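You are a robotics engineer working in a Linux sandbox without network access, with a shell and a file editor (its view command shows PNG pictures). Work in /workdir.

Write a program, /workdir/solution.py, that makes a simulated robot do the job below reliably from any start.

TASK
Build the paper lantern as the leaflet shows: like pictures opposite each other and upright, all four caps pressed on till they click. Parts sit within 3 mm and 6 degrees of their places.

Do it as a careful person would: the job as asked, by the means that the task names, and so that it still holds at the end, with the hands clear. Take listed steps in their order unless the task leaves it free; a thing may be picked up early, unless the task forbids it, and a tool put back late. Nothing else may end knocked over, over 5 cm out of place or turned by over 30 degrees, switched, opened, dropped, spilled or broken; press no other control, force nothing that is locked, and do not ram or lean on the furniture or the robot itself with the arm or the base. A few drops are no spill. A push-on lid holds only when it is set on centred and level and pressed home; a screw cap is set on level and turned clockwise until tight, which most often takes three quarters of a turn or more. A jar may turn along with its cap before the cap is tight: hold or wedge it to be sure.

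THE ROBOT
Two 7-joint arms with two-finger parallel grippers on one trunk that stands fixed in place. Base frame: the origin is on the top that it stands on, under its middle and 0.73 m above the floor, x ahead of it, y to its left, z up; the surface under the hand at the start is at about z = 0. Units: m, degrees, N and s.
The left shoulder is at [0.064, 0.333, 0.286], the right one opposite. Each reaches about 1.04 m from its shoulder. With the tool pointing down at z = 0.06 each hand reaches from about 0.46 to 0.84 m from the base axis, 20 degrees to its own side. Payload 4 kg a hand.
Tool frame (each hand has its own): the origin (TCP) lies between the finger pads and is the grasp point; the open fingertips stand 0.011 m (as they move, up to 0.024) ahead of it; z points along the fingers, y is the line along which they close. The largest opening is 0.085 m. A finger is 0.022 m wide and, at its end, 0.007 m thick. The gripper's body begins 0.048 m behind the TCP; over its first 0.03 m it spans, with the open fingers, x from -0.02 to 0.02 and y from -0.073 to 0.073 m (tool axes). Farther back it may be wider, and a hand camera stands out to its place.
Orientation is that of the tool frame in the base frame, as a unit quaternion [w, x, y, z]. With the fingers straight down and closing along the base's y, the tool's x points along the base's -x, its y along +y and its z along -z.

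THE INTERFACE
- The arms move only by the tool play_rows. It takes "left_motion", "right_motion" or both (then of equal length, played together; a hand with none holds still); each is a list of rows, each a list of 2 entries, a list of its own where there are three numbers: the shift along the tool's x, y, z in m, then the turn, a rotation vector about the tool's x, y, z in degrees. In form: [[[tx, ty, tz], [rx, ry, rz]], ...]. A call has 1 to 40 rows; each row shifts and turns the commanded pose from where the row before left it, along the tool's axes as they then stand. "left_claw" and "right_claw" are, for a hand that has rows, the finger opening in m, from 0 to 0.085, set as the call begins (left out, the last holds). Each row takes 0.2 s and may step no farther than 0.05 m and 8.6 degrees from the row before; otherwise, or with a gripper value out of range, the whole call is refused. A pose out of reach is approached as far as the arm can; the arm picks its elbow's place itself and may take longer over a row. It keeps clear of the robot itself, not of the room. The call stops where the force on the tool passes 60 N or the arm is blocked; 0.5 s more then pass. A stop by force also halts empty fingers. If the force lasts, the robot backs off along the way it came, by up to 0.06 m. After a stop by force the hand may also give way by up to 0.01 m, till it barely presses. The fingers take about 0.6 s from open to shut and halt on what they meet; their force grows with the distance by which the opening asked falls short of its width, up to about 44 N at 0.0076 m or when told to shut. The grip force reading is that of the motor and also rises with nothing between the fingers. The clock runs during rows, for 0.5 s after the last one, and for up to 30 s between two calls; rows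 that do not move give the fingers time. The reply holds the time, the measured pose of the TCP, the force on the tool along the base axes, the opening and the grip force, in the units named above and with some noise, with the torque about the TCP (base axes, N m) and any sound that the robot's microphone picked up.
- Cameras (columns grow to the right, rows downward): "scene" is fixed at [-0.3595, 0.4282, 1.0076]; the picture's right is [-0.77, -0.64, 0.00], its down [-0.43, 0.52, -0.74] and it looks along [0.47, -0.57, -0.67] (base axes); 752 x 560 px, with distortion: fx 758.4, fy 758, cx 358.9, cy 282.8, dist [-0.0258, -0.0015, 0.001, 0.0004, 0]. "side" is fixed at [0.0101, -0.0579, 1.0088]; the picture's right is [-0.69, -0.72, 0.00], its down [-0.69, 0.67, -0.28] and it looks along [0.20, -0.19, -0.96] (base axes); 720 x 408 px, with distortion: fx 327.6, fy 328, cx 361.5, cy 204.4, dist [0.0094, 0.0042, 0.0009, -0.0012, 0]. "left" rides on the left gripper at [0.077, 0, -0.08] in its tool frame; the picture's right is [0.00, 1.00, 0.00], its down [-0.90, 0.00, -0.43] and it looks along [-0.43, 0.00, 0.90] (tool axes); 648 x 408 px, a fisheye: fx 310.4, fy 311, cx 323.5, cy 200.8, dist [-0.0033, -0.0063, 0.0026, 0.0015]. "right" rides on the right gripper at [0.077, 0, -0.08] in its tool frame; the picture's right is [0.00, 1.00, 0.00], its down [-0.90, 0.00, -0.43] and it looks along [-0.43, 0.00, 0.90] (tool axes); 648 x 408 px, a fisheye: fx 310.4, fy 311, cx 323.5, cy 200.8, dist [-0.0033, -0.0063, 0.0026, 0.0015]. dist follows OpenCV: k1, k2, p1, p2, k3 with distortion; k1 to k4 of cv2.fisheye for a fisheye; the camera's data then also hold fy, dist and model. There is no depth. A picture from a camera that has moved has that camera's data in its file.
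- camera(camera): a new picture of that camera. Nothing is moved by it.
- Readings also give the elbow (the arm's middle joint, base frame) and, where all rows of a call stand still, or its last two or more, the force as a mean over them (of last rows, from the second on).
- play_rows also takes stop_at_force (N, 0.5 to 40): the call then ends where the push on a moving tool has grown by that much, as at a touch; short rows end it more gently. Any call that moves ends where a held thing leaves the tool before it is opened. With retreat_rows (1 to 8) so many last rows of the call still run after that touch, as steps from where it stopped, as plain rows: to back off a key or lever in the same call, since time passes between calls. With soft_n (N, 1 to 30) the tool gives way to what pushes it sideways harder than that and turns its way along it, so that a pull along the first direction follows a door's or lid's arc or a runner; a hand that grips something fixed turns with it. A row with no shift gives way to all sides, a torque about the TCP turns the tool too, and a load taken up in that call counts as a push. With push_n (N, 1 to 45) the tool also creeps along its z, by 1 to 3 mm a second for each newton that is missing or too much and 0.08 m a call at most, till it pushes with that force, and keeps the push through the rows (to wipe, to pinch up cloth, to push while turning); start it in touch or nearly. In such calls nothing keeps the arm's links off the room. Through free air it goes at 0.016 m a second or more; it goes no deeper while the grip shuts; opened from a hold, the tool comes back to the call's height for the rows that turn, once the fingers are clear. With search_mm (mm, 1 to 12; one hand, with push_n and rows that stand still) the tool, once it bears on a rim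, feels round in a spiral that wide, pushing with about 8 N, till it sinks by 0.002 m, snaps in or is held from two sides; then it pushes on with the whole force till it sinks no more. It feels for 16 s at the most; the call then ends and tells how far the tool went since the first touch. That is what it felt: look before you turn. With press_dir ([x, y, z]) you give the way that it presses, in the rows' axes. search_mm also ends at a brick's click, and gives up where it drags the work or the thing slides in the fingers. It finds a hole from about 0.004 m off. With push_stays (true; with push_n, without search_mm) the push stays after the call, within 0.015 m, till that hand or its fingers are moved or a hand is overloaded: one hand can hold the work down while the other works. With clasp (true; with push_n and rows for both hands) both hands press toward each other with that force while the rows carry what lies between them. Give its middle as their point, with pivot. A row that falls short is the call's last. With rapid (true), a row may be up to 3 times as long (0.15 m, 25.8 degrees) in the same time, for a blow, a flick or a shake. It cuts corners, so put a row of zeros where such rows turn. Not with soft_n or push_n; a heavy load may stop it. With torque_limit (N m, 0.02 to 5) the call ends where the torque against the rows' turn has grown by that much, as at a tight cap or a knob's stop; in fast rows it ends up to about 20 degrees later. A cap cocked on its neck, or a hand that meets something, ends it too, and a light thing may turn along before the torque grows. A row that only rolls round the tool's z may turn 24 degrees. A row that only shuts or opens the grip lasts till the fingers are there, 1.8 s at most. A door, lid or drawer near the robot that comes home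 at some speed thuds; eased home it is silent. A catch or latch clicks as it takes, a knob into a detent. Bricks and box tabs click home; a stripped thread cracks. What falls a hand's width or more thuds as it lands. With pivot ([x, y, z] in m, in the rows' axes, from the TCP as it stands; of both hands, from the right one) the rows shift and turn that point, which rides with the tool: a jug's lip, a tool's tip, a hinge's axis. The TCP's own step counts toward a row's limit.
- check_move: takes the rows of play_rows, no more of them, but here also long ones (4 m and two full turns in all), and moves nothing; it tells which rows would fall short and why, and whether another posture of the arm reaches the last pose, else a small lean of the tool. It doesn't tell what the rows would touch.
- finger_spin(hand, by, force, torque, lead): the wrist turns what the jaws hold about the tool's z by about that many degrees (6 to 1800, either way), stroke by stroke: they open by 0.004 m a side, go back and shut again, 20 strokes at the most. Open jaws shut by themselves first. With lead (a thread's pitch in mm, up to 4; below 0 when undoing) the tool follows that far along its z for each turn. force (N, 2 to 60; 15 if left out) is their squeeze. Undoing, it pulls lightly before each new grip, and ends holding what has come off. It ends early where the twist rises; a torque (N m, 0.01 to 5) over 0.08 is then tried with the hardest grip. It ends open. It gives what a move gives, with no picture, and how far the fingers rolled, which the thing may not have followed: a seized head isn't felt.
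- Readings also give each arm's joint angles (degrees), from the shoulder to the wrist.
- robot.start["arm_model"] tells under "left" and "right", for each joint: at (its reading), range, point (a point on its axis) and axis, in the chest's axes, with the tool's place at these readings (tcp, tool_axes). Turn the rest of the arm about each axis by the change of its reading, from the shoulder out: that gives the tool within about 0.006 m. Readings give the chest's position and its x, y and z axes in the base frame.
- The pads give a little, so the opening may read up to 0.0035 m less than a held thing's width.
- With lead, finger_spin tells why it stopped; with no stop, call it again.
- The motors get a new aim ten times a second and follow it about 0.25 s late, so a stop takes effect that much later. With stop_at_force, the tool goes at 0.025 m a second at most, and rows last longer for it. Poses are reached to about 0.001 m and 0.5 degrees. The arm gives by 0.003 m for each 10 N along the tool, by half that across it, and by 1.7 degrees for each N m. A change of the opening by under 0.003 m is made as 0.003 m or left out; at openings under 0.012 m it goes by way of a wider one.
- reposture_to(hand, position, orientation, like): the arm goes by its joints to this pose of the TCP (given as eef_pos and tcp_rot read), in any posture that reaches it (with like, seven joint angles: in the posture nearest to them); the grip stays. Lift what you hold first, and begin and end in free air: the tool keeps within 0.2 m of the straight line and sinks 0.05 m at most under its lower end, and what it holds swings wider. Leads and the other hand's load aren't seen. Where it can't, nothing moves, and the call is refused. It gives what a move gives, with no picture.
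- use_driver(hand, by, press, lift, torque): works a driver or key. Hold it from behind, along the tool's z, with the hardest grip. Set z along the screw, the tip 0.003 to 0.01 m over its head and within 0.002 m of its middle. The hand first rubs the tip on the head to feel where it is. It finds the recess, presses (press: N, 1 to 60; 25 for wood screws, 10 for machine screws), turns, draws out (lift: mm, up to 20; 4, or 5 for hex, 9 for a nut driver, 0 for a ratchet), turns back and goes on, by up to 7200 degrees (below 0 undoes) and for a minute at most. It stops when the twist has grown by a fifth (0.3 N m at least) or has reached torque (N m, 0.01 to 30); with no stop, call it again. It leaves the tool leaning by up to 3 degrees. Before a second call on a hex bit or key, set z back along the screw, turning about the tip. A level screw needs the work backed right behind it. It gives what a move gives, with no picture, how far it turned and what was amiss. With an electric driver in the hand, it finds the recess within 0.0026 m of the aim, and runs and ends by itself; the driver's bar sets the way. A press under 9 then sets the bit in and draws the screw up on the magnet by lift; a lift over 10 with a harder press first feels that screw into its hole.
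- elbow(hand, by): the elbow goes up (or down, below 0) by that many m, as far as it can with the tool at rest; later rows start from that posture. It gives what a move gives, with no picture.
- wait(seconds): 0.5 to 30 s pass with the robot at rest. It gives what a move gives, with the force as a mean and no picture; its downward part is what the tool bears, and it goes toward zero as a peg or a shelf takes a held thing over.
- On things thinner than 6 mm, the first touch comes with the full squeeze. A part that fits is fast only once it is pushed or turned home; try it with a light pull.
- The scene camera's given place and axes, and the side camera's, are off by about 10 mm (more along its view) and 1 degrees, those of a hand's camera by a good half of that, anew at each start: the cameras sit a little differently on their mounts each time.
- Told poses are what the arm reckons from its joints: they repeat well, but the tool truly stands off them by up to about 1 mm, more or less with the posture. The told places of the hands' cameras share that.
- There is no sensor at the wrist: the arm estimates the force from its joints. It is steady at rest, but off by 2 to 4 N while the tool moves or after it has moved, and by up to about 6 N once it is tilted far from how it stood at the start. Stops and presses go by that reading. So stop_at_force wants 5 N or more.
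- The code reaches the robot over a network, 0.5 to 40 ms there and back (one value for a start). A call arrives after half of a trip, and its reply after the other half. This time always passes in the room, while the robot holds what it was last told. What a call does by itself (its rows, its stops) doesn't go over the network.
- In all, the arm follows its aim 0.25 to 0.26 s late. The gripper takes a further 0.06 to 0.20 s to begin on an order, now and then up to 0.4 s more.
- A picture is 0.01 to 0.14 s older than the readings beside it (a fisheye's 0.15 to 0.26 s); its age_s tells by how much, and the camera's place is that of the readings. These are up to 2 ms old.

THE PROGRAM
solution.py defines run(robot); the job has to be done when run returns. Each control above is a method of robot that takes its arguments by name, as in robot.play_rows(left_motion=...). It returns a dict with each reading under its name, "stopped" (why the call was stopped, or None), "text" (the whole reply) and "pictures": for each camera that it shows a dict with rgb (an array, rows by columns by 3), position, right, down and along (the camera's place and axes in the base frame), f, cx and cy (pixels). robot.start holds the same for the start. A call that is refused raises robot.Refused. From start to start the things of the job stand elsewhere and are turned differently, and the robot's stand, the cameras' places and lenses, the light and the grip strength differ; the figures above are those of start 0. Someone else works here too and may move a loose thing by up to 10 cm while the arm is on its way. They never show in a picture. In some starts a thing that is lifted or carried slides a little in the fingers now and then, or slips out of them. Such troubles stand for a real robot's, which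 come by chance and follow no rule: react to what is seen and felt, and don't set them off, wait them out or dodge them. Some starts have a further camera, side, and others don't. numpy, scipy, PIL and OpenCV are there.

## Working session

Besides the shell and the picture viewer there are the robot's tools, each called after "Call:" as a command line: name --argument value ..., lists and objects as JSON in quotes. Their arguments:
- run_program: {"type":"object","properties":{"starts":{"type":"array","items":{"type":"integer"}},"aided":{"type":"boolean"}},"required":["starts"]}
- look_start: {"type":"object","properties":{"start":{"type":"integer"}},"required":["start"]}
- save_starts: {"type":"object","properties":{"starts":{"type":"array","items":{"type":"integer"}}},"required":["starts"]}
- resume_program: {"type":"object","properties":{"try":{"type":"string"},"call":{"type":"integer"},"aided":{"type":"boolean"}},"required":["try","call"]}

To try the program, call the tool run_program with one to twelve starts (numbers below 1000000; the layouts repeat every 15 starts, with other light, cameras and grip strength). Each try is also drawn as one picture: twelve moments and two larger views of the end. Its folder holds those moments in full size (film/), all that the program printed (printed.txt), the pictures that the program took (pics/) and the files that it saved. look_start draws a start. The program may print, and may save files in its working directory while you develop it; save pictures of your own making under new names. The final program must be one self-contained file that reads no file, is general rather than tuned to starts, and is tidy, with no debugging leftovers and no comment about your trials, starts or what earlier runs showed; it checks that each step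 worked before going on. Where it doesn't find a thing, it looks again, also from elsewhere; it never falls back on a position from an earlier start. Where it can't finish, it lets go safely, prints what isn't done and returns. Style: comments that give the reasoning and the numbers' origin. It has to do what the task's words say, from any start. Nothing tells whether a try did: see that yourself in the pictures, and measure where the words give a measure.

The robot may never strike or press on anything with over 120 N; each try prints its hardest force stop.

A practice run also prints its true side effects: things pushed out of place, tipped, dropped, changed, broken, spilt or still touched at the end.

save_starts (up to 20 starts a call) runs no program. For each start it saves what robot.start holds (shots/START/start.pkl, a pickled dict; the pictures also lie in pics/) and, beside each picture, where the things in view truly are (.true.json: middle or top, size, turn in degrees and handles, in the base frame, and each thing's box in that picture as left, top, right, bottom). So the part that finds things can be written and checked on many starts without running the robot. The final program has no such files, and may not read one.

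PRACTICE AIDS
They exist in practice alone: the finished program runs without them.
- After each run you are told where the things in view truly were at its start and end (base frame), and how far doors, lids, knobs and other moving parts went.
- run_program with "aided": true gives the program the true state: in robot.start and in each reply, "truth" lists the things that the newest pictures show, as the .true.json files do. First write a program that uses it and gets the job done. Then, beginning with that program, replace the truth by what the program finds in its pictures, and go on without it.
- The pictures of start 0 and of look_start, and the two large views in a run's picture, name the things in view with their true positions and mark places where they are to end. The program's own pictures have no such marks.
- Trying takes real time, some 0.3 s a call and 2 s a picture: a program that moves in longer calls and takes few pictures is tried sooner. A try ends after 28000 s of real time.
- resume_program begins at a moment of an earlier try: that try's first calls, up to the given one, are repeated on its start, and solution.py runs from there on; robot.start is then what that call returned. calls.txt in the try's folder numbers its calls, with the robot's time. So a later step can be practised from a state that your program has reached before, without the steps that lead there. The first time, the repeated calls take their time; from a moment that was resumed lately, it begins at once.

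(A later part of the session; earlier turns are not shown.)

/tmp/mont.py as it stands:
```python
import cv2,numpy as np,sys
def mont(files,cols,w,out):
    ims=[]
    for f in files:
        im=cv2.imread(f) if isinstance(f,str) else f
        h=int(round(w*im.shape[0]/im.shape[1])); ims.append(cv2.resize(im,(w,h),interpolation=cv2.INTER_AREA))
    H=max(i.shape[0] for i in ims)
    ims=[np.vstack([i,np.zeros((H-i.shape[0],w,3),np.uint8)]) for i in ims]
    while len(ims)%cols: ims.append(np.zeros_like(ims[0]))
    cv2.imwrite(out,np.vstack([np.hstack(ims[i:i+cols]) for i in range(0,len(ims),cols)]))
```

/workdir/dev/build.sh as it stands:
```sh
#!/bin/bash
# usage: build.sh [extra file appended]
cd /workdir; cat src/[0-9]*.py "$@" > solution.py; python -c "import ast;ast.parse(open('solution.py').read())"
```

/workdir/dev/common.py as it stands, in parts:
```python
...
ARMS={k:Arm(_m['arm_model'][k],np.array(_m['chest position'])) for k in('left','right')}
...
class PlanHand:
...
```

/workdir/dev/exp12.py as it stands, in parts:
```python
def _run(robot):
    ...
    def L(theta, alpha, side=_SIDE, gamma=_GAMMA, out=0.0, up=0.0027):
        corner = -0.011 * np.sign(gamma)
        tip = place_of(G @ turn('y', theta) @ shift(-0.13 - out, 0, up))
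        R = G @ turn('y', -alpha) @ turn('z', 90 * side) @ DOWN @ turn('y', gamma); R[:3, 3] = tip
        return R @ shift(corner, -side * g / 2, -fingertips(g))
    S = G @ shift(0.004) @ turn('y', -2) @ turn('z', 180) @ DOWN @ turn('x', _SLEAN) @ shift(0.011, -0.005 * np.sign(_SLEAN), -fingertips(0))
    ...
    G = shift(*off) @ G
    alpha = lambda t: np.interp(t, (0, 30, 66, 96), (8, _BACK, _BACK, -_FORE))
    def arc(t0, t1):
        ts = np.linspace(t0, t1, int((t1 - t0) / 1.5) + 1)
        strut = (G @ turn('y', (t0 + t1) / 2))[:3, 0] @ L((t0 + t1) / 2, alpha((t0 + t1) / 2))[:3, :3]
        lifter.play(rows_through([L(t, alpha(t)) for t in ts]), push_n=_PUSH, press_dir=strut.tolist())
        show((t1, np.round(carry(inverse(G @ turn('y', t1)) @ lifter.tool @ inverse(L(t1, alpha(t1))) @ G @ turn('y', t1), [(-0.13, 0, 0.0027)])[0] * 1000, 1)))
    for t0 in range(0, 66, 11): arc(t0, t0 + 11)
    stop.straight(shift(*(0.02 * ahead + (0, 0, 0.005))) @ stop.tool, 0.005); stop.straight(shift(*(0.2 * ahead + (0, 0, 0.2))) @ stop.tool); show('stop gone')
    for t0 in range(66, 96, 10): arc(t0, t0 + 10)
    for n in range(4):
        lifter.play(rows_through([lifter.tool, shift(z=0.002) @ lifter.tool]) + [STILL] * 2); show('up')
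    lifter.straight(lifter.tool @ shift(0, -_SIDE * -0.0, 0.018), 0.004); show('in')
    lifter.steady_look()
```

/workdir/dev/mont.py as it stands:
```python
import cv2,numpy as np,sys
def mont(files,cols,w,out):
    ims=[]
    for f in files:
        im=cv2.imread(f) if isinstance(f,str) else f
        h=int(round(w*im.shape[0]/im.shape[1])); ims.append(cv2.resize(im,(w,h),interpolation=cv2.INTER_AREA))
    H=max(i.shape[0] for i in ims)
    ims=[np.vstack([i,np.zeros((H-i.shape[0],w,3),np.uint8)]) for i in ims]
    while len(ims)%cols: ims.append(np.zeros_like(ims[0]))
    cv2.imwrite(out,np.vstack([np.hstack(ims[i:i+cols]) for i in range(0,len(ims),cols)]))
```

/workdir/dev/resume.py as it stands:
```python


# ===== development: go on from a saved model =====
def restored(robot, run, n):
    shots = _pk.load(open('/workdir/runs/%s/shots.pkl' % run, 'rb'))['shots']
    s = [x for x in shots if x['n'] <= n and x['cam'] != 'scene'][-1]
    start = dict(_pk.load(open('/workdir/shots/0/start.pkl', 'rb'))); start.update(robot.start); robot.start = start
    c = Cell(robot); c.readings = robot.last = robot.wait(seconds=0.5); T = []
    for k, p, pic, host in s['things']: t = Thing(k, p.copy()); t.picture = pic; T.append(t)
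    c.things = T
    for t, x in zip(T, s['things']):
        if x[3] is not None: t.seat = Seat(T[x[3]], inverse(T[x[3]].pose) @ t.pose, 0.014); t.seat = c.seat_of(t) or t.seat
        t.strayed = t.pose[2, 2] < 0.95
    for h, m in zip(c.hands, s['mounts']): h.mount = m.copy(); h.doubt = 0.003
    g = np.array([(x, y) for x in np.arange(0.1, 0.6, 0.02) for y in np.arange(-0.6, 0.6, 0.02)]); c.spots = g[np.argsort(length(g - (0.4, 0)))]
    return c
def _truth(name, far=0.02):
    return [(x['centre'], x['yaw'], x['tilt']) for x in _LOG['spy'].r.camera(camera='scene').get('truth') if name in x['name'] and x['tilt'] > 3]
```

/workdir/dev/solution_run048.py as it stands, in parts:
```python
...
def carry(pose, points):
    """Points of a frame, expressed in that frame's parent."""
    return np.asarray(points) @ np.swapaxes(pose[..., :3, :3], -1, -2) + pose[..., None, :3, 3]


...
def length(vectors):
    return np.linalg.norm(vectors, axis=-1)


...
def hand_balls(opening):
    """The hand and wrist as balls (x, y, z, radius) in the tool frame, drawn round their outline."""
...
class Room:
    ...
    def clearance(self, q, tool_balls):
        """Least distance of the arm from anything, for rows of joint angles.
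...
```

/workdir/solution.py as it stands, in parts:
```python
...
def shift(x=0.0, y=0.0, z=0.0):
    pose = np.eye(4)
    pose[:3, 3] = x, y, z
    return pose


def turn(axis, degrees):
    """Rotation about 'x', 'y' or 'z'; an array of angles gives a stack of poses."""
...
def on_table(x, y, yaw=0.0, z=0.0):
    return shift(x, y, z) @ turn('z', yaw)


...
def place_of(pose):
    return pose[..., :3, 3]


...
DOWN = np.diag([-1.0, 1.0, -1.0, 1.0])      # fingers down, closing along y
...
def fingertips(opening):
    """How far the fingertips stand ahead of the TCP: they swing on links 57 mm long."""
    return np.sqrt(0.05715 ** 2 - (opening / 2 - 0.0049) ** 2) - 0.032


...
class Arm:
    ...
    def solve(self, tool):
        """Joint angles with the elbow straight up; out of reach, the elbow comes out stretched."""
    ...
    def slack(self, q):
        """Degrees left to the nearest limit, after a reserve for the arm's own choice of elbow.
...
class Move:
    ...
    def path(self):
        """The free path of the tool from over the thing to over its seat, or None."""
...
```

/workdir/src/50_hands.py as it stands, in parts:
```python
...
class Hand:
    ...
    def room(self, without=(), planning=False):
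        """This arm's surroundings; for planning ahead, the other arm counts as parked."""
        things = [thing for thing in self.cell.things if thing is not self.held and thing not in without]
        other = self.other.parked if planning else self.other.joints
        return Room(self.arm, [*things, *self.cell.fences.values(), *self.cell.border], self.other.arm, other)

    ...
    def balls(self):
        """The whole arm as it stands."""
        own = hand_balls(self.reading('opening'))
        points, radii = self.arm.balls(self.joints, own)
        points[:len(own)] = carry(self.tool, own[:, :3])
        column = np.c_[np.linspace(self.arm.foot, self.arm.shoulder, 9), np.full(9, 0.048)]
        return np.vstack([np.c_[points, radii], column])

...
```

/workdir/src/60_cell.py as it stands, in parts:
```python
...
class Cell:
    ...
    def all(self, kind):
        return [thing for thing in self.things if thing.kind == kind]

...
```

```bash
cd /workdir && cat > /tmp/p.sh <<'E'
d=$(ls -d /workdir/runs/* | tail -1); grep -v "^END\|^ *$\|^real" $d/printed.txt | sed 's/array//g; s/  */ /g' | cut -c1-${1:-220}
E
chmod +x /tmp/p.sh; /tmp/p.sh
```

```text
slack [-3.19 1.195 36.787] 21.69055662305982
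stop down (([448. , 378.3, 175.5]), [0.9, -0.5, 0.9]) (([451.7, 152. , 23.9]), [-0.1, 0.1, 5.6]) 0.0549 [([0.45, 0.231, 0.003], -179.0, 90)]
True
lifter down (([449.3, 277.7, 24. ]), [0.1, 0.9, 6.6]) (([451.7, 152. , 23.9]), [0.1, 0.1, 5.7]) 0.0552 [([0.45, 0.231, 0.003], -179.0, 90)]
sunk -0.0028193848887481006
raised (([449.1, 277.1, 26. ]), [0.6, -0.4, 0.3]) (([451.7, 152.1, 23.9]), [0.0, 0.2, 5.8]) 0.0549 [([0.45, 0.231, 0.003], -179.0, 90)]
touched (([449.4, 266.7, 25.6]), [-0.3, 6.3, 1.0]) (([452. , 150.8, 23.8]), [-0.2, -1.8, 6.6]) 0.0557 [([0.45, 0.227, 0.003], -179.0, 90)]
off [ 0.109 -4.913 -1.219]
(11, ([-129.9, 0.2, 4. ])) (([449.9, 265.1, 53.1]), [-0.3, 7.7, 2.2]) (([452.2, 150.4, 23.7]), [-0.3, -2.4, 6.7]) 0.0557 [([0.451, 0.225, 0.015], -179.0, 79)]
(22, ([-130.4, 0.2, 3.9])) (([450. , 259.9, 78.6]), [0.3, 6.3, 2.2]) (([452.2, 150.3, 23.7]), [-0.3, -2.6, 6.6]) 0.0557 [([0.451, 0.222, 0.028], -179.0, 68)]
(33, ([-129.8, 0.8, 4.2])) (([450.8, 248.7, 101.6]), [0.9, 5.5, 1.8]) (([453.1, 149.3, 23.7]), [0.0, -4.9, 6.6]) 0.0552 [([0.452, 0.215, 0.037], -179.0, 56)]
 [40] t=288.8 play_rows ["left hand out of reach, approached as far as the arm can: row 6 (row 6: the arm would meet the robot's body; s"] [0.4511, 0.2393, 0.1147] F [-0.5, 7.5, -0.1] 0.0552 0.1
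(44, ([-130.9, 0.9, -4.7])) (([451.1, 239.3, 114.7]), [-0.5, 7.5, -0.1]) (([453.4, 148.5, 23.7]), [-0.3, -6.1, 6.5]) 0.0552 [([0.452, 0.209, 0.044], -179.0, 49)]
 [41] t=289.6 play_rows ["left hand out of reach, approached as far as the arm can: row 1 (row 1: the arm would meet the robot's body; s"] [0.4511, 0.2388, 0.1151] F [-0.4, 8.3, -0.3] 0.0552 0.1
(55, ([-127.6, 0.9, -29. ])) (([451.1, 238.8, 115.1]), [-0.4, 8.3, -0.3]) (([453.5, 148.4, 23.7]), [-0.4, -6.9, 7.1]) 0.0552 [([0.452, 0.209, 0.044], -179.0, 48)]
 [42] t=292.2 play_rows ["left hand out of reach, approached as far as the arm can: row 1 (row 1: the arm would meet the robot's body; s"] [0.4518, 0.2382, 0.1169] F [-0.3, 8.7, 1.4] 0.0552 0.0
(66, ([-120.8, 1.6, -51.3])) (([451.8, 238.2, 116.9]), [-0.3, 8.7, 1.4]) (([453.7, 148.2, 23.6]), [-0.1, -7.0, 6.5]) 0.0552 [([0.452, 0.209, 0.045], -179.0, 48)]
stop gone (([450.2, 233.1, 116.4]), [0.6, -1.3, 0.2]) (([455.4, -69.1, 227.2]), [-1.1, 1.5, 1.4]) 0.0549 [([0.452, 0.226, 0.003], -179.0, 90)]
(76, ([-94.4, 0. , -42.5])) (([450.7, 198.6, 101.8]), [0.1, 0.4, -0.2]) (([455.7, -68.5, 226.8]), [-1.3, 1.6, 1.1]) 0.0549 [([0.452, 0.226, 0.003], -179.0, 90)]
(86, ([-73.8, 0.1, -34.3])) (([451.3, 168.7, 82.8]), [0.2, 0.0, -0.8]) (([455.7, -68.6, 226.9]), [-1.3, 1.6, 1.1]) 0.0549 [([0.452, 0.226, 0.003], -179.0, 90)]
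 [47] t=300.8 play_rows ["left hand out of reach, approached as far as the arm can: row 3 (row 3: the arm would meet the robot's body; s"] [0.4516, 0.1585, 0.0721] F [0.8, 1.2, -0.7] 0.0549 0.1
(96, ([-61. , 0.2, -37.1])) (([451.6, 158.5, 72.1]), [0.8, 1.2, -0.7]) (([455.7, -68.6, 226.9]), [-1.3, 1.7, 1.2]) 0.0549 [([0.452, 0.226, 0.003], -179.0, 90)]
up (([451.5, 157.4, 74.3]), [-1.0, -0.6, -0.8]) (([455.7, -68.5, 226.9]), [-1.2, 1.7, 1.2]) 0.0549 [([0.452, 0.226, 0.003], -179.0, 90)]
up (([451.5, 157.3, 76.4]), [0.7, -0.4, 0.9]) (([455.7, -68.6, 226.9]), [-1.3, 1.6, 1.1]) 0.0549 [([0.452, 0.226, 0.003], -179.0, 90)]
up (([451.5, 157.5, 78.5]), [1.2, -0.7, -1.4]) (([455.7, -68.6, 226.9]), [-1.1, 1.7, 1.1]) 0.0549 [([0.452, 0.226, 0.003], -179.0, 90)]
up (([451.6, 157.5, 80.4]), [0.9, -0.7, -0.4]) (([455.7, -68.6, 226.9]), [-1.2, 1.5, 1.2]) 0.0549 [([0.452, 0.226, 0.003], -179.0, 90)]
in (([451.5, 164.1, 63.9]), [-0.5, -0.8, -0.3]) (([455.7, -68.6, 226.9]), [-1.1, 1.6, 1.2]) 0.0549 [([0.452, 0.226, 0.003], -179.0, 90)]
```

```bash
cd /workdir && sed -i 's/R @ shift(corner, -side/R @ shift(-corner, -side/' dev/exp12.py && cat > /tmp/k.py <<'E'
_GAP, _SIDE, _GAMMA, _SLEAN, _PUSH, _BACK, _FORE = 0.055, -1, 20, -35, 6, 20, 32
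E
dev/build.sh dev/trace.py dev/resume.py dev/exp12.py /tmp/k.py; cat > /tmp/t.py <<'E'
import sys; sys.path.insert(0,'dev')
from common import *
G=on_table(0.45,0.231,-89)@shift(0.065); g=0.055
def L(theta, alpha, side, gamma, out=0.0, up=0.0027):
    corner = -0.011 * np.sign(gamma)
    tip = place_of(G @ turn('y', theta) @ shift(-0.13 - out, 0, up))
    R = G @ turn('y', -alpha) @ turn('z', 90 * side) @ DOWN @ turn('y', gamma); R[:3, 3] = tip
    return R @ shift(-corner, -side * g / 2, -fingertips(g))
for side in (1,-1):
  for ga in (-35,-20,0,20,35):
    print(side,ga,ARMS['left'].slack(ARMS['left'].solve(np.array([L(0,8,side,ga),L(30,20,side,ga),L(66,20,side,ga),L(96,-32,side,ga)]))))
for s in (-45,-35,-20,0,20,35,45):
    S = G @ shift(0.004) @ turn('y', -2) @ turn('z', 180) @ DOWN @ turn('x', s) @ shift(0.011, -0.005 * np.sign(s), -fingertips(0))
    print(s,ARMS['right'].slack(ARMS['right'].solve(S)))
E
cp solution.py /tmp/sol_exp.py; dev/build.sh; OPENBLAS_NUM_THREADS=1 python /tmp/t.py; cp /tmp/sol_exp.py solution.py
```

```text
1 -35 [-77.66  -51.489 -59.829  29.502]
1 -20 [-55.397   5.286   3.192  42.558]
1 0 [-3.19  13.021 -1.09  36.433]
1 20 [-11.155   0.786  -7.251  16.816]
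1 35 [-13.065  -3.254  -9.847   0.183]
-1 -35 [36.077 28.19  23.337  0.183]
-1 -20 [40.946 46.091 42.588 16.816]
-1 0 [10.51  24.911 29.678 36.433]
-1 20 [-55.397   5.286   3.192  42.558]
-1 35 [-77.66  -51.489 -59.829  29.502]
-45 -15.0
-35 -15.0
-20 18.817219187425152
0 21.69055662305982
20 -6.711490426460898
35 7.291043104962057
45 24.204136248198296
```

```bash
cd /workdir && cat > /tmp/k.py <<'E'
_GAP, _SIDE, _GAMMA, _SLEAN, _PUSH, _BACK, _FORE = 0.055, -1, -20, 45, 6, 20, 32
E
dev/build.sh dev/trace.py dev/resume.py dev/exp12.py /tmp/k.py
```

```text
(no output)
```

Call:
resume_program --try "034_start0" --call 147 --aided true

```text
start 0: the program ran to its end; ended at 310 s after 76 calls; force stops 0; side effects: none; picture: runs/055_start0/film.png
truly, at the start (base frame, m): lantern base middle [0.272, -0.188, 0.013], turned -66.0 degrees; battery candle middle [0.03, -0.193, 0.036], turned 2.0 degrees; grooved post middle [0.342, -0.397, 0.095], turned -106.0 degrees; grooved post middle [0.329, -0.445, 0.095], turned -16.0 degrees; grooved post middle [0.315, -0.493, 0.095], turned -106.0 degrees; grooved post middle [0.301, -0.541, 0.095], turned 164.0 degrees; toadstool panel middle [0.201, 0.03, 0.071], turned -92.0 degrees; fir panel middle [0.246, 0.029, 0.071], turned -92.0 degrees; toadstool panel middle [0.336, 0.026, 0.071], turned -92.0 degrees; fir panel middle [0.291, 0.027, 0.071], turned -92.0 degrees; crown frame middle [0.061, -0.575, 0.006], turned -9.0 degrees; post cap middle [0.059, -0.069, 0.011], turned -114.0 degrees; post cap middle [0.028, -0.255, 0.011], turned 112.0 degrees; post cap middle [0.17, -0.352, 0.011], turned 143.0 degrees; post cap middle [0.141, -0.434, 0.011], turned -18.0 degrees; panel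 rack middle [0.266, 0.028, 0.014], turned -92.0 degrees
truly, at the end (base frame, m): lantern base middle [0.272, -0.188, 0.013], turned -66.0 degrees; battery candle middle [0.03, -0.193, 0.036], turned 2.0 degrees; grooved post middle [0.342, -0.397, 0.095], turned -106.0 degrees; grooved post middle [0.329, -0.445, 0.095], turned -16.0 degrees; grooved post middle [0.315, -0.493, 0.095], turned -106.0 degrees; grooved post middle [0.301, -0.541, 0.095], turned 164.0 degrees; toadstool panel middle [0.202, 0.031, 0.071], turned -92.0 degrees; fir panel middle [0.247, 0.029, 0.071], turned -92.0 degrees; toadstool panel middle [0.339, 0.018, 0.081], turned -93.0 degrees; fir panel middle [0.452, 0.235, 0.003], turned -180.0 degrees; crown frame middle [0.061, -0.575, 0.006], turned -9.0 degrees; post cap middle [0.059, -0.069, 0.011], turned -114.0 degrees; post cap middle [0.028, -0.255, 0.011], turned 112.0 degrees; post cap middle [0.17, -0.352, 0.011], turned 143.0 degrees; panel rack middle [0.268, 0.028, 0.014], turned -92.0 degrees; paper lantern leaflet middle [0.526, -0.309, 0.133], turned -96.0 degrees
```

```bash
/tmp/p.sh
```

```text
slack [40.946 43.084 18.35 ] 24.204136248198296
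stop down (([445.7, 378.6, 178. ]), [0.5, 0.8, 2.1]) (([437.5, 152.1, 19.4]), [-0.5, -3.1, 4.9]) 0.0549 [([0.45, 0.231, 0.003], -179.0, 90)]
True
lifter down (([446.4, 278.5, 26.6]), [-0.4, -1.5, 6.1]) (([437.6, 152.1, 19.4]), [-0.5, -3.0, 4.9]) 0.0552 [([0.45, 0.231, 0.003], -179.0, 90)]
sunk -0.0027212279295118075
raised (([446.3, 278.4, 28.4]), [-0.2, -0.1, 1.1]) (([437.6, 152.1, 19.4]), [-0.4, -3.1, 4.7]) 0.0549 [([0.45, 0.231, 0.003], -179.0, 90)]
touched (([446.9, 269.5, 27.8]), [-1.2, 6.6, 1.8]) (([437.7, 151.7, 19.4]), [-0.7, -3.4, 5.1]) 0.0557 [([0.451, 0.23, 0.003], -179.0, 90)]
off [ 0.943 -2.407 -1.521]
(11, ([-130.3, -0.6, 3.3])) (([446.2, 268.5, 54.6]), [-1.5, 5.5, 1.8]) (([437.9, 151.2, 19.3]), [-0.6, -3.9, 5.3]) 0.0557 [([0.451, 0.228, 0.015], -179.0, 79)]
(22, ([-130.7, -0.3, 4.4])) (([446.9, 262.9, 81.2]), [-0.9, 6.3, 1.9]) (([437.9, 151.2, 19.3]), [-0.5, -3.8, 5.3]) 0.0557 [([0.451, 0.224, 0.028], -179.0, 67)]
(33, ([-130.7, -0.4, 4.4])) (([446.8, 252.4, 104.2]), [0.6, 4.2, 4.1]) (([437.9, 151.2, 19.3]), [-0.5, -3.7, 5.2]) 0.0557 [([0.451, 0.218, 0.038], -179.0, 56)]
(44, ([-131.2, -0.2, 4.6])) (([447.3, 236.4, 123.8]), [-1.6, 3.1, 5.2]) (([437.9, 151.1, 19.3]), [-0.5, -3.9, 5.3]) 0.0552 [([0.451, 0.21, 0.047], -179.0, 44)]
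(55, ([-131.5, -0.4, 5.3])) (([447.4, 216.4, 140.1]), [-0.9, 2.5, 4.9]) (([438. , 151.1, 19.3]), [-0.6, -3.9, 5.5]) 0.0552 [([0.451, 0.2, 0.055], -179.0, 33)]
(66, ([-131.8, -0. , 5.7])) (([448.2, 193.7, 152.1]), [-0.6, 0.8, 4.0]) (([438. , 151.1, 19.3]), [-0.5, -3.8, 5.2]) 0.0552 [([0.451, 0.189, 0.061], -180.0, 21)]
stop gone (([448.2, 193.5, 152. ]), [-0.5, 0.7, 3.9]) (([439.4, -67.6, 222.3]), [1.4, -0.1, -1.8]) 0.0552 [([0.452, 0.188, 0.061], -180.0, 22)]
(76, ([-130.9, -0.6, 5.8])) (([448.1, 163.1, 151.1]), [-0.2, 0.1, 3.1]) (([439.6, -67.2, 222.1]), [1.8, -0.3, -1.7]) 0.0552 [([0.451, 0.177, 0.064], -180.0, 11)]
(86, ([-130. , -0.9, 6.2])) (([448.3, 133.9, 143.8]), [-0.3, -0.9, 1.0]) (([439.6, -67.2, 222.1]), [1.8, -0.4, -1.7]) 0.0549 [([0.452, 0.235, 0.003], -180.0, 90)]
(96, ([-121.9, -0.6, 6.5])) (([449.2, 108.8, 123.9]), [-0.4, -0.7, 1.9]) (([439.6, -67.2, 222.1]), [1.9, -0.3, -1.7]) 0.0549 [([0.452, 0.235, 0.003], -180.0, 90)]
up (([449.1, 108.8, 126. ]), [-0.6, 0.5, 0.1]) (([439.6, -67.2, 222.1]), [1.8, -0.4, -1.7]) 0.0549 [([0.452, 0.235, 0.003], -180.0, 90)]
up (([449. , 108.8, 128.1]), [-1.8, 0.2, 2.0]) (([439.6, -67.2, 222.1]), [1.8, -0.4, -1.5]) 0.0549 [([0.452, 0.235, 0.003], -180.0, 90)]
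up (([449. , 108.7, 129.9]), [-1.8, 1.7, -0.2]) (([439.6, -67.2, 222.1]), [1.8, -0.4, -1.6]) 0.0549 [([0.452, 0.235, 0.003], -180.0, 90)]
up (([448.8, 108.8, 132.3]), [-1.0, 1.4, 0.7]) (([439.6, -67.2, 222.1]), [1.8, -0.4, -1.7]) 0.0549 [([0.452, 0.235, 0.003], -180.0, 90)]
in (([442.7, 117.8, 118.2]), [0.3, 0.1, 0.2]) (([439.6, -67.2, 222.1]), [1.9, -0.4, -1.6]) 0.0549 [([0.452, 0.235, 0.003], -180.0, 90)]
```

```bash
cd /workdir && cat > /tmp/k.py <<'E'
_GAP, _SIDE, _GAMMA, _SLEAN, _PUSH, _BACK, _FORE = 0.055, -1, -20, 45, 11, 10, 32
E
sed -i 's|int((t1 - t0) / 1.5) + 1|int((t1 - t0) / (1.5 if t0 < 60 else 0.7)) + 1|; s|shift(\*(0.2 \* ahead + (0, 0, 0.2))) @ stop.tool)|shift(*(0.05 * ahead + (0, 0, 0.1))) @ stop.tool); stop.straight(shift(*(0.15 * ahead + (0, 0, 0.15))) @ stop.tool)|' dev/exp12.py
dev/build.sh dev/trace.py dev/resume.py dev/exp12.py /tmp/k.py
```

```text
(no output)
```

Call:
resume_program --try "034_start0" --call 147 --aided true

```text
start 0: the program ran to its end; ended at 315 s after 76 calls; force stops 0; side effects: andon panel3 is still touched; picture: runs/056_start0/film.png
truly, at the start (base frame, m): lantern base middle [0.272, -0.188, 0.013], turned -66.0 degrees; battery candle middle [0.03, -0.193, 0.036], turned 2.0 degrees; grooved post middle [0.342, -0.397, 0.095], turned -106.0 degrees; grooved post middle [0.329, -0.445, 0.095], turned -16.0 degrees; grooved post middle [0.315, -0.493, 0.095], turned -106.0 degrees; grooved post middle [0.301, -0.541, 0.095], turned 164.0 degrees; toadstool panel middle [0.201, 0.03, 0.071], turned -92.0 degrees; fir panel middle [0.246, 0.029, 0.071], turned -92.0 degrees; toadstool panel middle [0.336, 0.026, 0.071], turned -92.0 degrees; fir panel middle [0.291, 0.027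, 0.071], turned -92.0 degrees; crown frame middle [0.061, -0.575, 0.006], turned -9.0 degrees; post cap middle [0.059, -0.069, 0.011], turned -114.0 degrees; post cap middle [0.028, -0.255, 0.011], turned 112.0 degrees; post cap middle [0.17, -0.352, 0.011], turned 143.0 degrees; post cap middle [0.141, -0.434, 0.011], turned -18.0 degrees; panel rack middle [0.266, 0.028, 0.014], turned -92.0 degrees
truly, at the end (base frame, m): lantern base middle [0.272, -0.188, 0.013], turned -66.0 degrees; battery candle middle [0.03, -0.193, 0.036], turned 2.0 degrees; grooved post middle [0.342, -0.397, 0.095], turned -106.0 degrees; grooved post middle [0.329, -0.445, 0.095], turned -16.0 degrees; grooved post middle [0.315, -0.493, 0.095], turned -106.0 degrees; grooved post middle [0.301, -0.541, 0.095], turned 164.0 degrees; toadstool panel middle [0.202, 0.031, 0.071], turned -92.0 degrees; fir panel middle [0.247, 0.029, 0.071], turned -92.0 degrees; toadstool panel middle [0.339, 0.025, 0.071], turned -92.0 degrees; fir panel middle [0.453, 0.121, 0.054], turned 180.0 degrees; crown frame middle [0.061, -0.575, 0.006], turned -9.0 degrees; post cap middle [0.059, -0.069, 0.011], turned -114.0 degrees; post cap middle [0.028, -0.255, 0.011], turned 112.0 degrees; post cap middle [0.17, -0.352, 0.011], turned 143.0 degrees; panel rack middle [0.268, 0.028, 0.014], turned -92.0 degrees; paper lantern leaflet middle [0.526, -0.309, 0.133], turned -96.0 degrees
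```

```bash
/tmp/p.sh
```

```text
slack [40.946 43.084 18.35 ] 24.204136248198296
stop down (([445.7, 378.3, 177.8]), [-1.0, 1.1, 1.9]) (([437.5, 151.2, 19.4]), [1.4, -0.8, 4.9]) 0.0549 [([0.45, 0.231, 0.003], -179.0, 90)]
True
lifter down (([445.5, 278.2, 26.6]), [-0.4, -0.5, 6.6]) (([437.4, 151.2, 19.4]), [1.3, -0.8, 5.1]) 0.0552 [([0.45, 0.231, 0.003], -179.0, 90)]
sunk -0.0027212279295118075
raised (([445.9, 278.2, 28.2]), [-0.1, -0.4, 0.9]) (([437.4, 151.2, 19.4]), [1.2, -0.8, 4.9]) 0.0549 [([0.45, 0.231, 0.003], -179.0, 90)]
touched (([447.5, 263.4, 28. ]), [0.5, 10.3, 3.4]) (([438.4, 146.4, 19.5]), [-0.3, -7.6, 7.0]) 0.056 [([0.451, 0.224, 0.003], -179.0, 90)]
off [ 1.543 -8.507 -1.321]
(11, ([-130.8, -0.8, 4.1])) (([447. , 260.8, 54.1]), [0.4, 11.5, 3.0]) (([438.5, 146.1, 19.5]), [-0.1, -8.0, 7.1]) 0.0563 [([0.451, 0.223, 0.016], -179.0, 78)]
(22, ([-130.9, -0.5, 4.3])) (([447.5, 253.2, 78.4]), [-0.2, 10.9, 4.7]) (([438.5, 146.1, 19.4]), [-0.1, -7.9, 7.0]) 0.0563 [([0.451, 0.219, 0.028], -179.0, 67)]
(33, ([-130.5, -0. , 5.5])) (([448.1, 240.1, 101.2]), [-1.7, 8.1, 7.4]) (([438.5, 146.2, 19.5]), [-0.2, -7.9, 7.0]) 0.056 [([0.452, 0.212, 0.038], -179.0, 55)]
(44, ([-130.7, 0.2, 7. ])) (([448.5, 222.9, 121.5]), [-2.8, 6.6, 8.2]) (([438.5, 146.2, 19.5]), [-0.3, -8.1, 6.9]) 0.056 [([0.452, 0.204, 0.048], -179.0, 43)]
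(55, ([-130.9, 0.4, 7.6])) (([449. , 202.7, 137.3]), [-1.6, 5.5, 10.6]) (([438.5, 146.2, 19.5]), [-0.4, -7.8, 7.0]) 0.0557 [([0.452, 0.194, 0.056], -180.0, 31)]
(66, ([-131., 0., 9.])) (([449. , 179. , 149.1]), [0.1, 3.2, 8.5]) (([438.5, 146.2, 19.5]), [-0.1, -7.7, 6.7]) 0.0557 [([0.452, 0.182, 0.062], -180.0, 19)]
stop gone (([449.2, 178.4, 148.9]), [0.3, 2.9, 7.8]) (([440.7, -68.4, 273.4]), [1.9, -0.2, -1.7]) 0.0552 [([0.452, 0.181, 0.061], -180.0, 20)]
(76, ([-129.8, -0.1, 11.4])) (([449.6, 148.5, 148.2]), [-0.6, 2.2, 8.3]) (([440.8, -67.9, 272.9]), [2.0, -0.1, -2.0]) 0.0557 [([0.452, 0.168, 0.064], -180.0, 9)]
(86, ([-129.2, -0.4, 11.4])) (([449.7, 121.6, 141.3]), [-2.4, -0.2, 11.1]) (([440.7, -67.9, 272.9]), [1.9, -0.1, -1.9]) 0.0557 [([0.453, 0.156, 0.065], -180.0, 1)]
(96, ([-129.1, -0.2, 13. ])) (([450.2, 95.5, 130.4]), [-2.4, -0.2, 7.8]) (([440.7, -67.9, 273. ]), [2.0, -0.2, -1.9]) 0.0557 [([0.453, 0.145, 0.064], -180.0, 12)]
up (([450.5, 95.6, 130.4]), [-1.6, 0.1, 5.8]) (([440.6, -67.8, 273. ]), [2.0, -0.2, -2.0]) 0.0552 [([0.453, 0.145, 0.064], -180.0, 12)]
up (([450.2, 95.9, 130.8]), [-0.1, 0.7, 3.0]) (([440.6, -67.9, 273. ]), [1.9, -0.1, -2.0]) 0.0552 [([0.453, 0.145, 0.064], -180.0, 12)]
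up (([449.7, 96.7, 131.8]), [-1.4, 0.6, -0.4]) (([440.6, -67.9, 273. ]), [2.0, -0.2, -2.0]) 0.0549 [([0.453, 0.12, 0.054], -180.0, 35)]
up (([449.5, 96.6, 133.8]), [-1.0, 0.2, 0.5]) (([440.6, -67.9, 273. ]), [2.0, -0.1, -2.0]) 0.0549 [([0.453, 0.12, 0.054], -180.0, 34)]
in (([443.7, 106.2, 119.8]), [-1.0, -0.9, -0.4]) (([440.6, -67.9, 273. ]), [2.0, -0.1, -2.0]) 0.0549 [([0.453, 0.121, 0.054], 180.0, 35)]
```

```bash
cd /workdir && dev/build.sh && cat > dev/raise0.py <<'E'
import sys; sys.path.insert(0,'dev')
from common import *
GAP=0.055
def tilted(theta): return turn('y', np.asarray(theta,float) - 90) @ shift(0.0027) @ turn('z', 90)
def lifter_poses(side,gamma,back=8):
    th=np.array([0,22,44,66,76,86,96.]); al=np.interp(th,(0,30,66,96),(8,back,back,-32))
    T=turn('y',-al)@turn('z',90*side)@DOWN@turn('y',gamma)
    T[:,:3,3]=place_of(tilted(th)@shift(z=0.13))
    T=T@shift(0.011*np.sign(gamma),-side*GAP/2,-fingertips(GAP))
    return np.concatenate([[shift(-0.006,0,0.06)@T[0]],T,[T[-1]@shift(z=0.018)]])
def stop_poses(s):
    S=shift(0.004,0,0.002)@turn('y',-2)@turn('z',180)@DOWN@turn('x',s)@shift(0.011,-0.005*np.sign(s),-fingertips(0))
    return np.array([S,shift(0.02,0,0.06)@S])
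def ballgap(A,B): return (length(A[:,None,:3]-B[None,:,:3])-A[:,None,3]-B[None,:,3]).min()
def placed(T,op): b=hand_balls(op); return np.c_[carry(T,b[:,:3]),b[:,3]]
if __name__=='__main__':
    # guard calibration
    def L(theta,alpha,side,gamma):
        T=turn('y',-alpha)@turn('z',90*side)@DOWN@turn('y',gamma); T[:3,3]=place_of(tilted(theta)@shift(z=0.13)); return T@shift(0.011*np.sign(gamma),-side*GAP/2,-fingertips(GAP))
    for th in (0,11,22,33,41,44): print('054',th,ballgap(placed(L(th,np.interp(th,(0,30),(8,20)),1,0),GAP),placed(shift(-0.004)@stop_poses(0)[0],0)))
    for th in (0,22,44,55,66,70): print('056',th,ballgap(placed(L(th,10,-1,-20),GAP),placed(shift(-0.004)@stop_poses(45)[0],0)))
    print('gamma \\ sigma, side +1 / -1 (min gap to 70 deg, mm)')
    for back in (8,22):
      for side in (1,-1):
        for ga in (-45,-30,-15,0,15,30,45):
            print(back,side,ga,[round(1000*min(ballgap(placed(L(th,np.interp(th,(0,30),(8,back)),side,ga),GAP),placed(shift(-0.004)@stop_poses(s)[0],0)) for th in (0,22,44,58,70))) for s in (-60,-45,-30,-15,0,15,30,45,60)])
E
OPENBLAS_NUM_THREADS=1 python dev/raise0.py
```

```text
054 0 -0.010357971668905563
054 11 -0.011419648207057317
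054 22 -0.011735256084469913
054 33 -0.011993648258245962
054 41 -0.02090992347808211
054 44 -0.025411229482545917
056 0 0.04604364044606302
056 22 0.04046267914670072
056 44 0.02287424371534566
056 55 0.01092600202394076
056 66 0.010306957658106911
056 70 0.013970272499596776
gamma \ sigma, side +1 / -1 (min gap to 70 deg, mm)
8 1 -45 [41, 15, -2, -21, -38, -53, -42, -33, 5]
8 1 -30 [36, 10, -2, -24, -39, -51, -44, -12, 32]
8 1 -15 [32, 6, -3, -24, -51, -44, -24, 18, 42]
8 1 0 [37, 9, -3, -27, -57, -44, -7, 9, 37]
8 1 15 [44, 18, -2, -33, -51, -28, -3, 6, 32]
8 1 30 [37, 14, -27, -51, -39, -24, -2, 10, 36]
8 1 45 [16, -8, -42, -53, -38, -21, -2, 15, 41]
8 -1 -45 [5, -33, -42, -53, -38, -21, -2, 15, 41]
8 -1 -30 [32, -12, -44, -51, -39, -24, -2, 10, 36]
8 -1 -15 [42, 18, -24, -44, -51, -24, -3, 6, 32]
8 -1 0 [37, 9, -7, -44, -57, -27, -3, 9, 37]
8 -1 15 [32, 6, -3, -28, -51, -33, -2, 18, 44]
8 -1 30 [36, 10, -2, -24, -39, -51, -27, 14, 37]
8 -1 45 [41, 15, -2, -21, -38, -53, -42, -8, 16]
22 1 -45 [52, 25, 10, -21, -42, -50, -25, -25, 13]
22 1 -30 [47, 23, 10, -26, -44, -37, -22, 1, 32]
22 1 -15 [42, 19, 9, -29, -48, -18, -2, 26, 42]
22 1 0 [45, 19, 9, -20, -51, -20, 9, 19, 45]
22 1 15 [44, 26, 9, -18, -48, -29, 9, 19, 42]
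22 1 30 [37, 14, -7, -37, -44, -26, 10, 23, 47]
22 1 45 [16, -5, -23, -50, -42, -21, 10, 25, 52]
22 -1 -45 [13, -25, -25, -50, -42, -21, 10, 25, 52]
22 -1 -30 [32, 1, -22, -37, -44, -26, 10, 23, 47]
22 -1 -15 [42, 26, -2, -18, -48, -29, 9, 19, 42]
22 -1 0 [45, 19, 9, -20, -51, -20, 9, 19, 45]
22 -1 15 [42, 19, 9, -29, -48, -18, 9, 26, 44]
22 -1 30 [47, 23, 10, -26, -44, -37, -7, 14, 37]
22 -1 45 [52, 25, 10, -21, -42, -50, -23, -5, 16]
```

```bash
cd /workdir && cat > dev/raise1.py <<'E'
import sys; sys.path.insert(0,'dev')
from raise0 import *
LS=[(side,ga) for side in (1,-1) for ga in (-45,-30,-15,0,15,30,45)]
LP=np.array([lifter_poses(s,g,12) for s,g in LS])
SS=(-60,-45,-33,33,45,60)
SP=np.array([stop_poses(s) for s in SS])
def ways(hands,rooms,G,margin=0.002):
    for (l,rl),(s,rs) in itertools.permutations(zip(hands,rooms)):
        ql,qs=l.arm.solve(G@LP),s.arm.solve(G@SP)
        okl=(l.arm.slack(ql)>0).all(1)&(np.abs(np.diff(ql[...,6],axis=1)).max(1)<90); oks=(s.arm.slack(qs)>0).all(1)
        if not(okl.any() and oks.any()): continue
        oks[oks]=(rs.clearance(qs[oks],hand_balls(0))>margin-0.004).all(1)
        if not oks.any(): continue
        up=shift(z=0.004)
        okl[okl]=(rl.clearance(l.arm.solve(up@G@LP[okl]),hand_balls(GAP))>margin).all(1)
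        for i in np.flatnonzero(okl):
            A,ra=l.arm.balls(ql[i,1:5],hand_balls(GAP))
            for j in np.flatnonzero(oks):
                B,rb=s.arm.balls(qs[j,0],hand_balls(0))
                if (length(A[:,:,None]-B)-ra[:,None]-rb).min()>-0.003: yield l.side,LS[i],SS[j]
if __name__=='__main__':
    H=[PlanHand('left',[]),PlanHand('right',[])]; R=[h.room() for h in H]
    t=time.time(); n=0
    for x in np.arange(0.75,-0.06,-0.08):
        row=''
        for y in np.arange(0.64,-0.65,-0.08):
            c=sum(next(ways(H,R,on_table(x,y,a)@shift(0.065)),None) is not None for a in range(0,360,20)); n+=18
            row+='%3d'%c
        print('%5.2f'%x,row)
    print((time.time()-t)/n)
E
OPENBLAS_NUM_THREADS=1 python dev/raise1.py
```

```text
 0.75   0  0  0  0  1  2  2  3  4  3  2  2  1  0  0  0  0
 0.67   0  0  0  3  5  5  8  8  6  8  8  5  5  3  0  0  0
 0.59   0  0  1  4  6 11 10 11  9 11 10 11  6  4  1  0  0
 0.51   0  0  5  8 11 13 13 14 15 14 13 13 11  8  5  0  0
 0.43   0  2  7  7 12 13 17 18 17 18 17 13 12  7  7  2  0
 0.35   0  4  7  9  9 10 15 18 18 18 15 10  9  9  7  4  0
 0.27   0  4  4  4  7 10 11 14 16 14 11 10  7  4  4  4  0
 0.19   0  1  3  3  5  6  9 10 12 10  9  6  5  3  3  1  0
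 0.11   0  0  1  0  0  1  2  4  6  4  2  1  0  0  1  0  0
 0.03   0  0  1  0  0  0  0  0  0  0  0  0  0  0  1  0  0
-0.05   0  0  0  0  0  0  0  0  0  0  0  0  0  0  0  0  0
0.0033227745011953536
```

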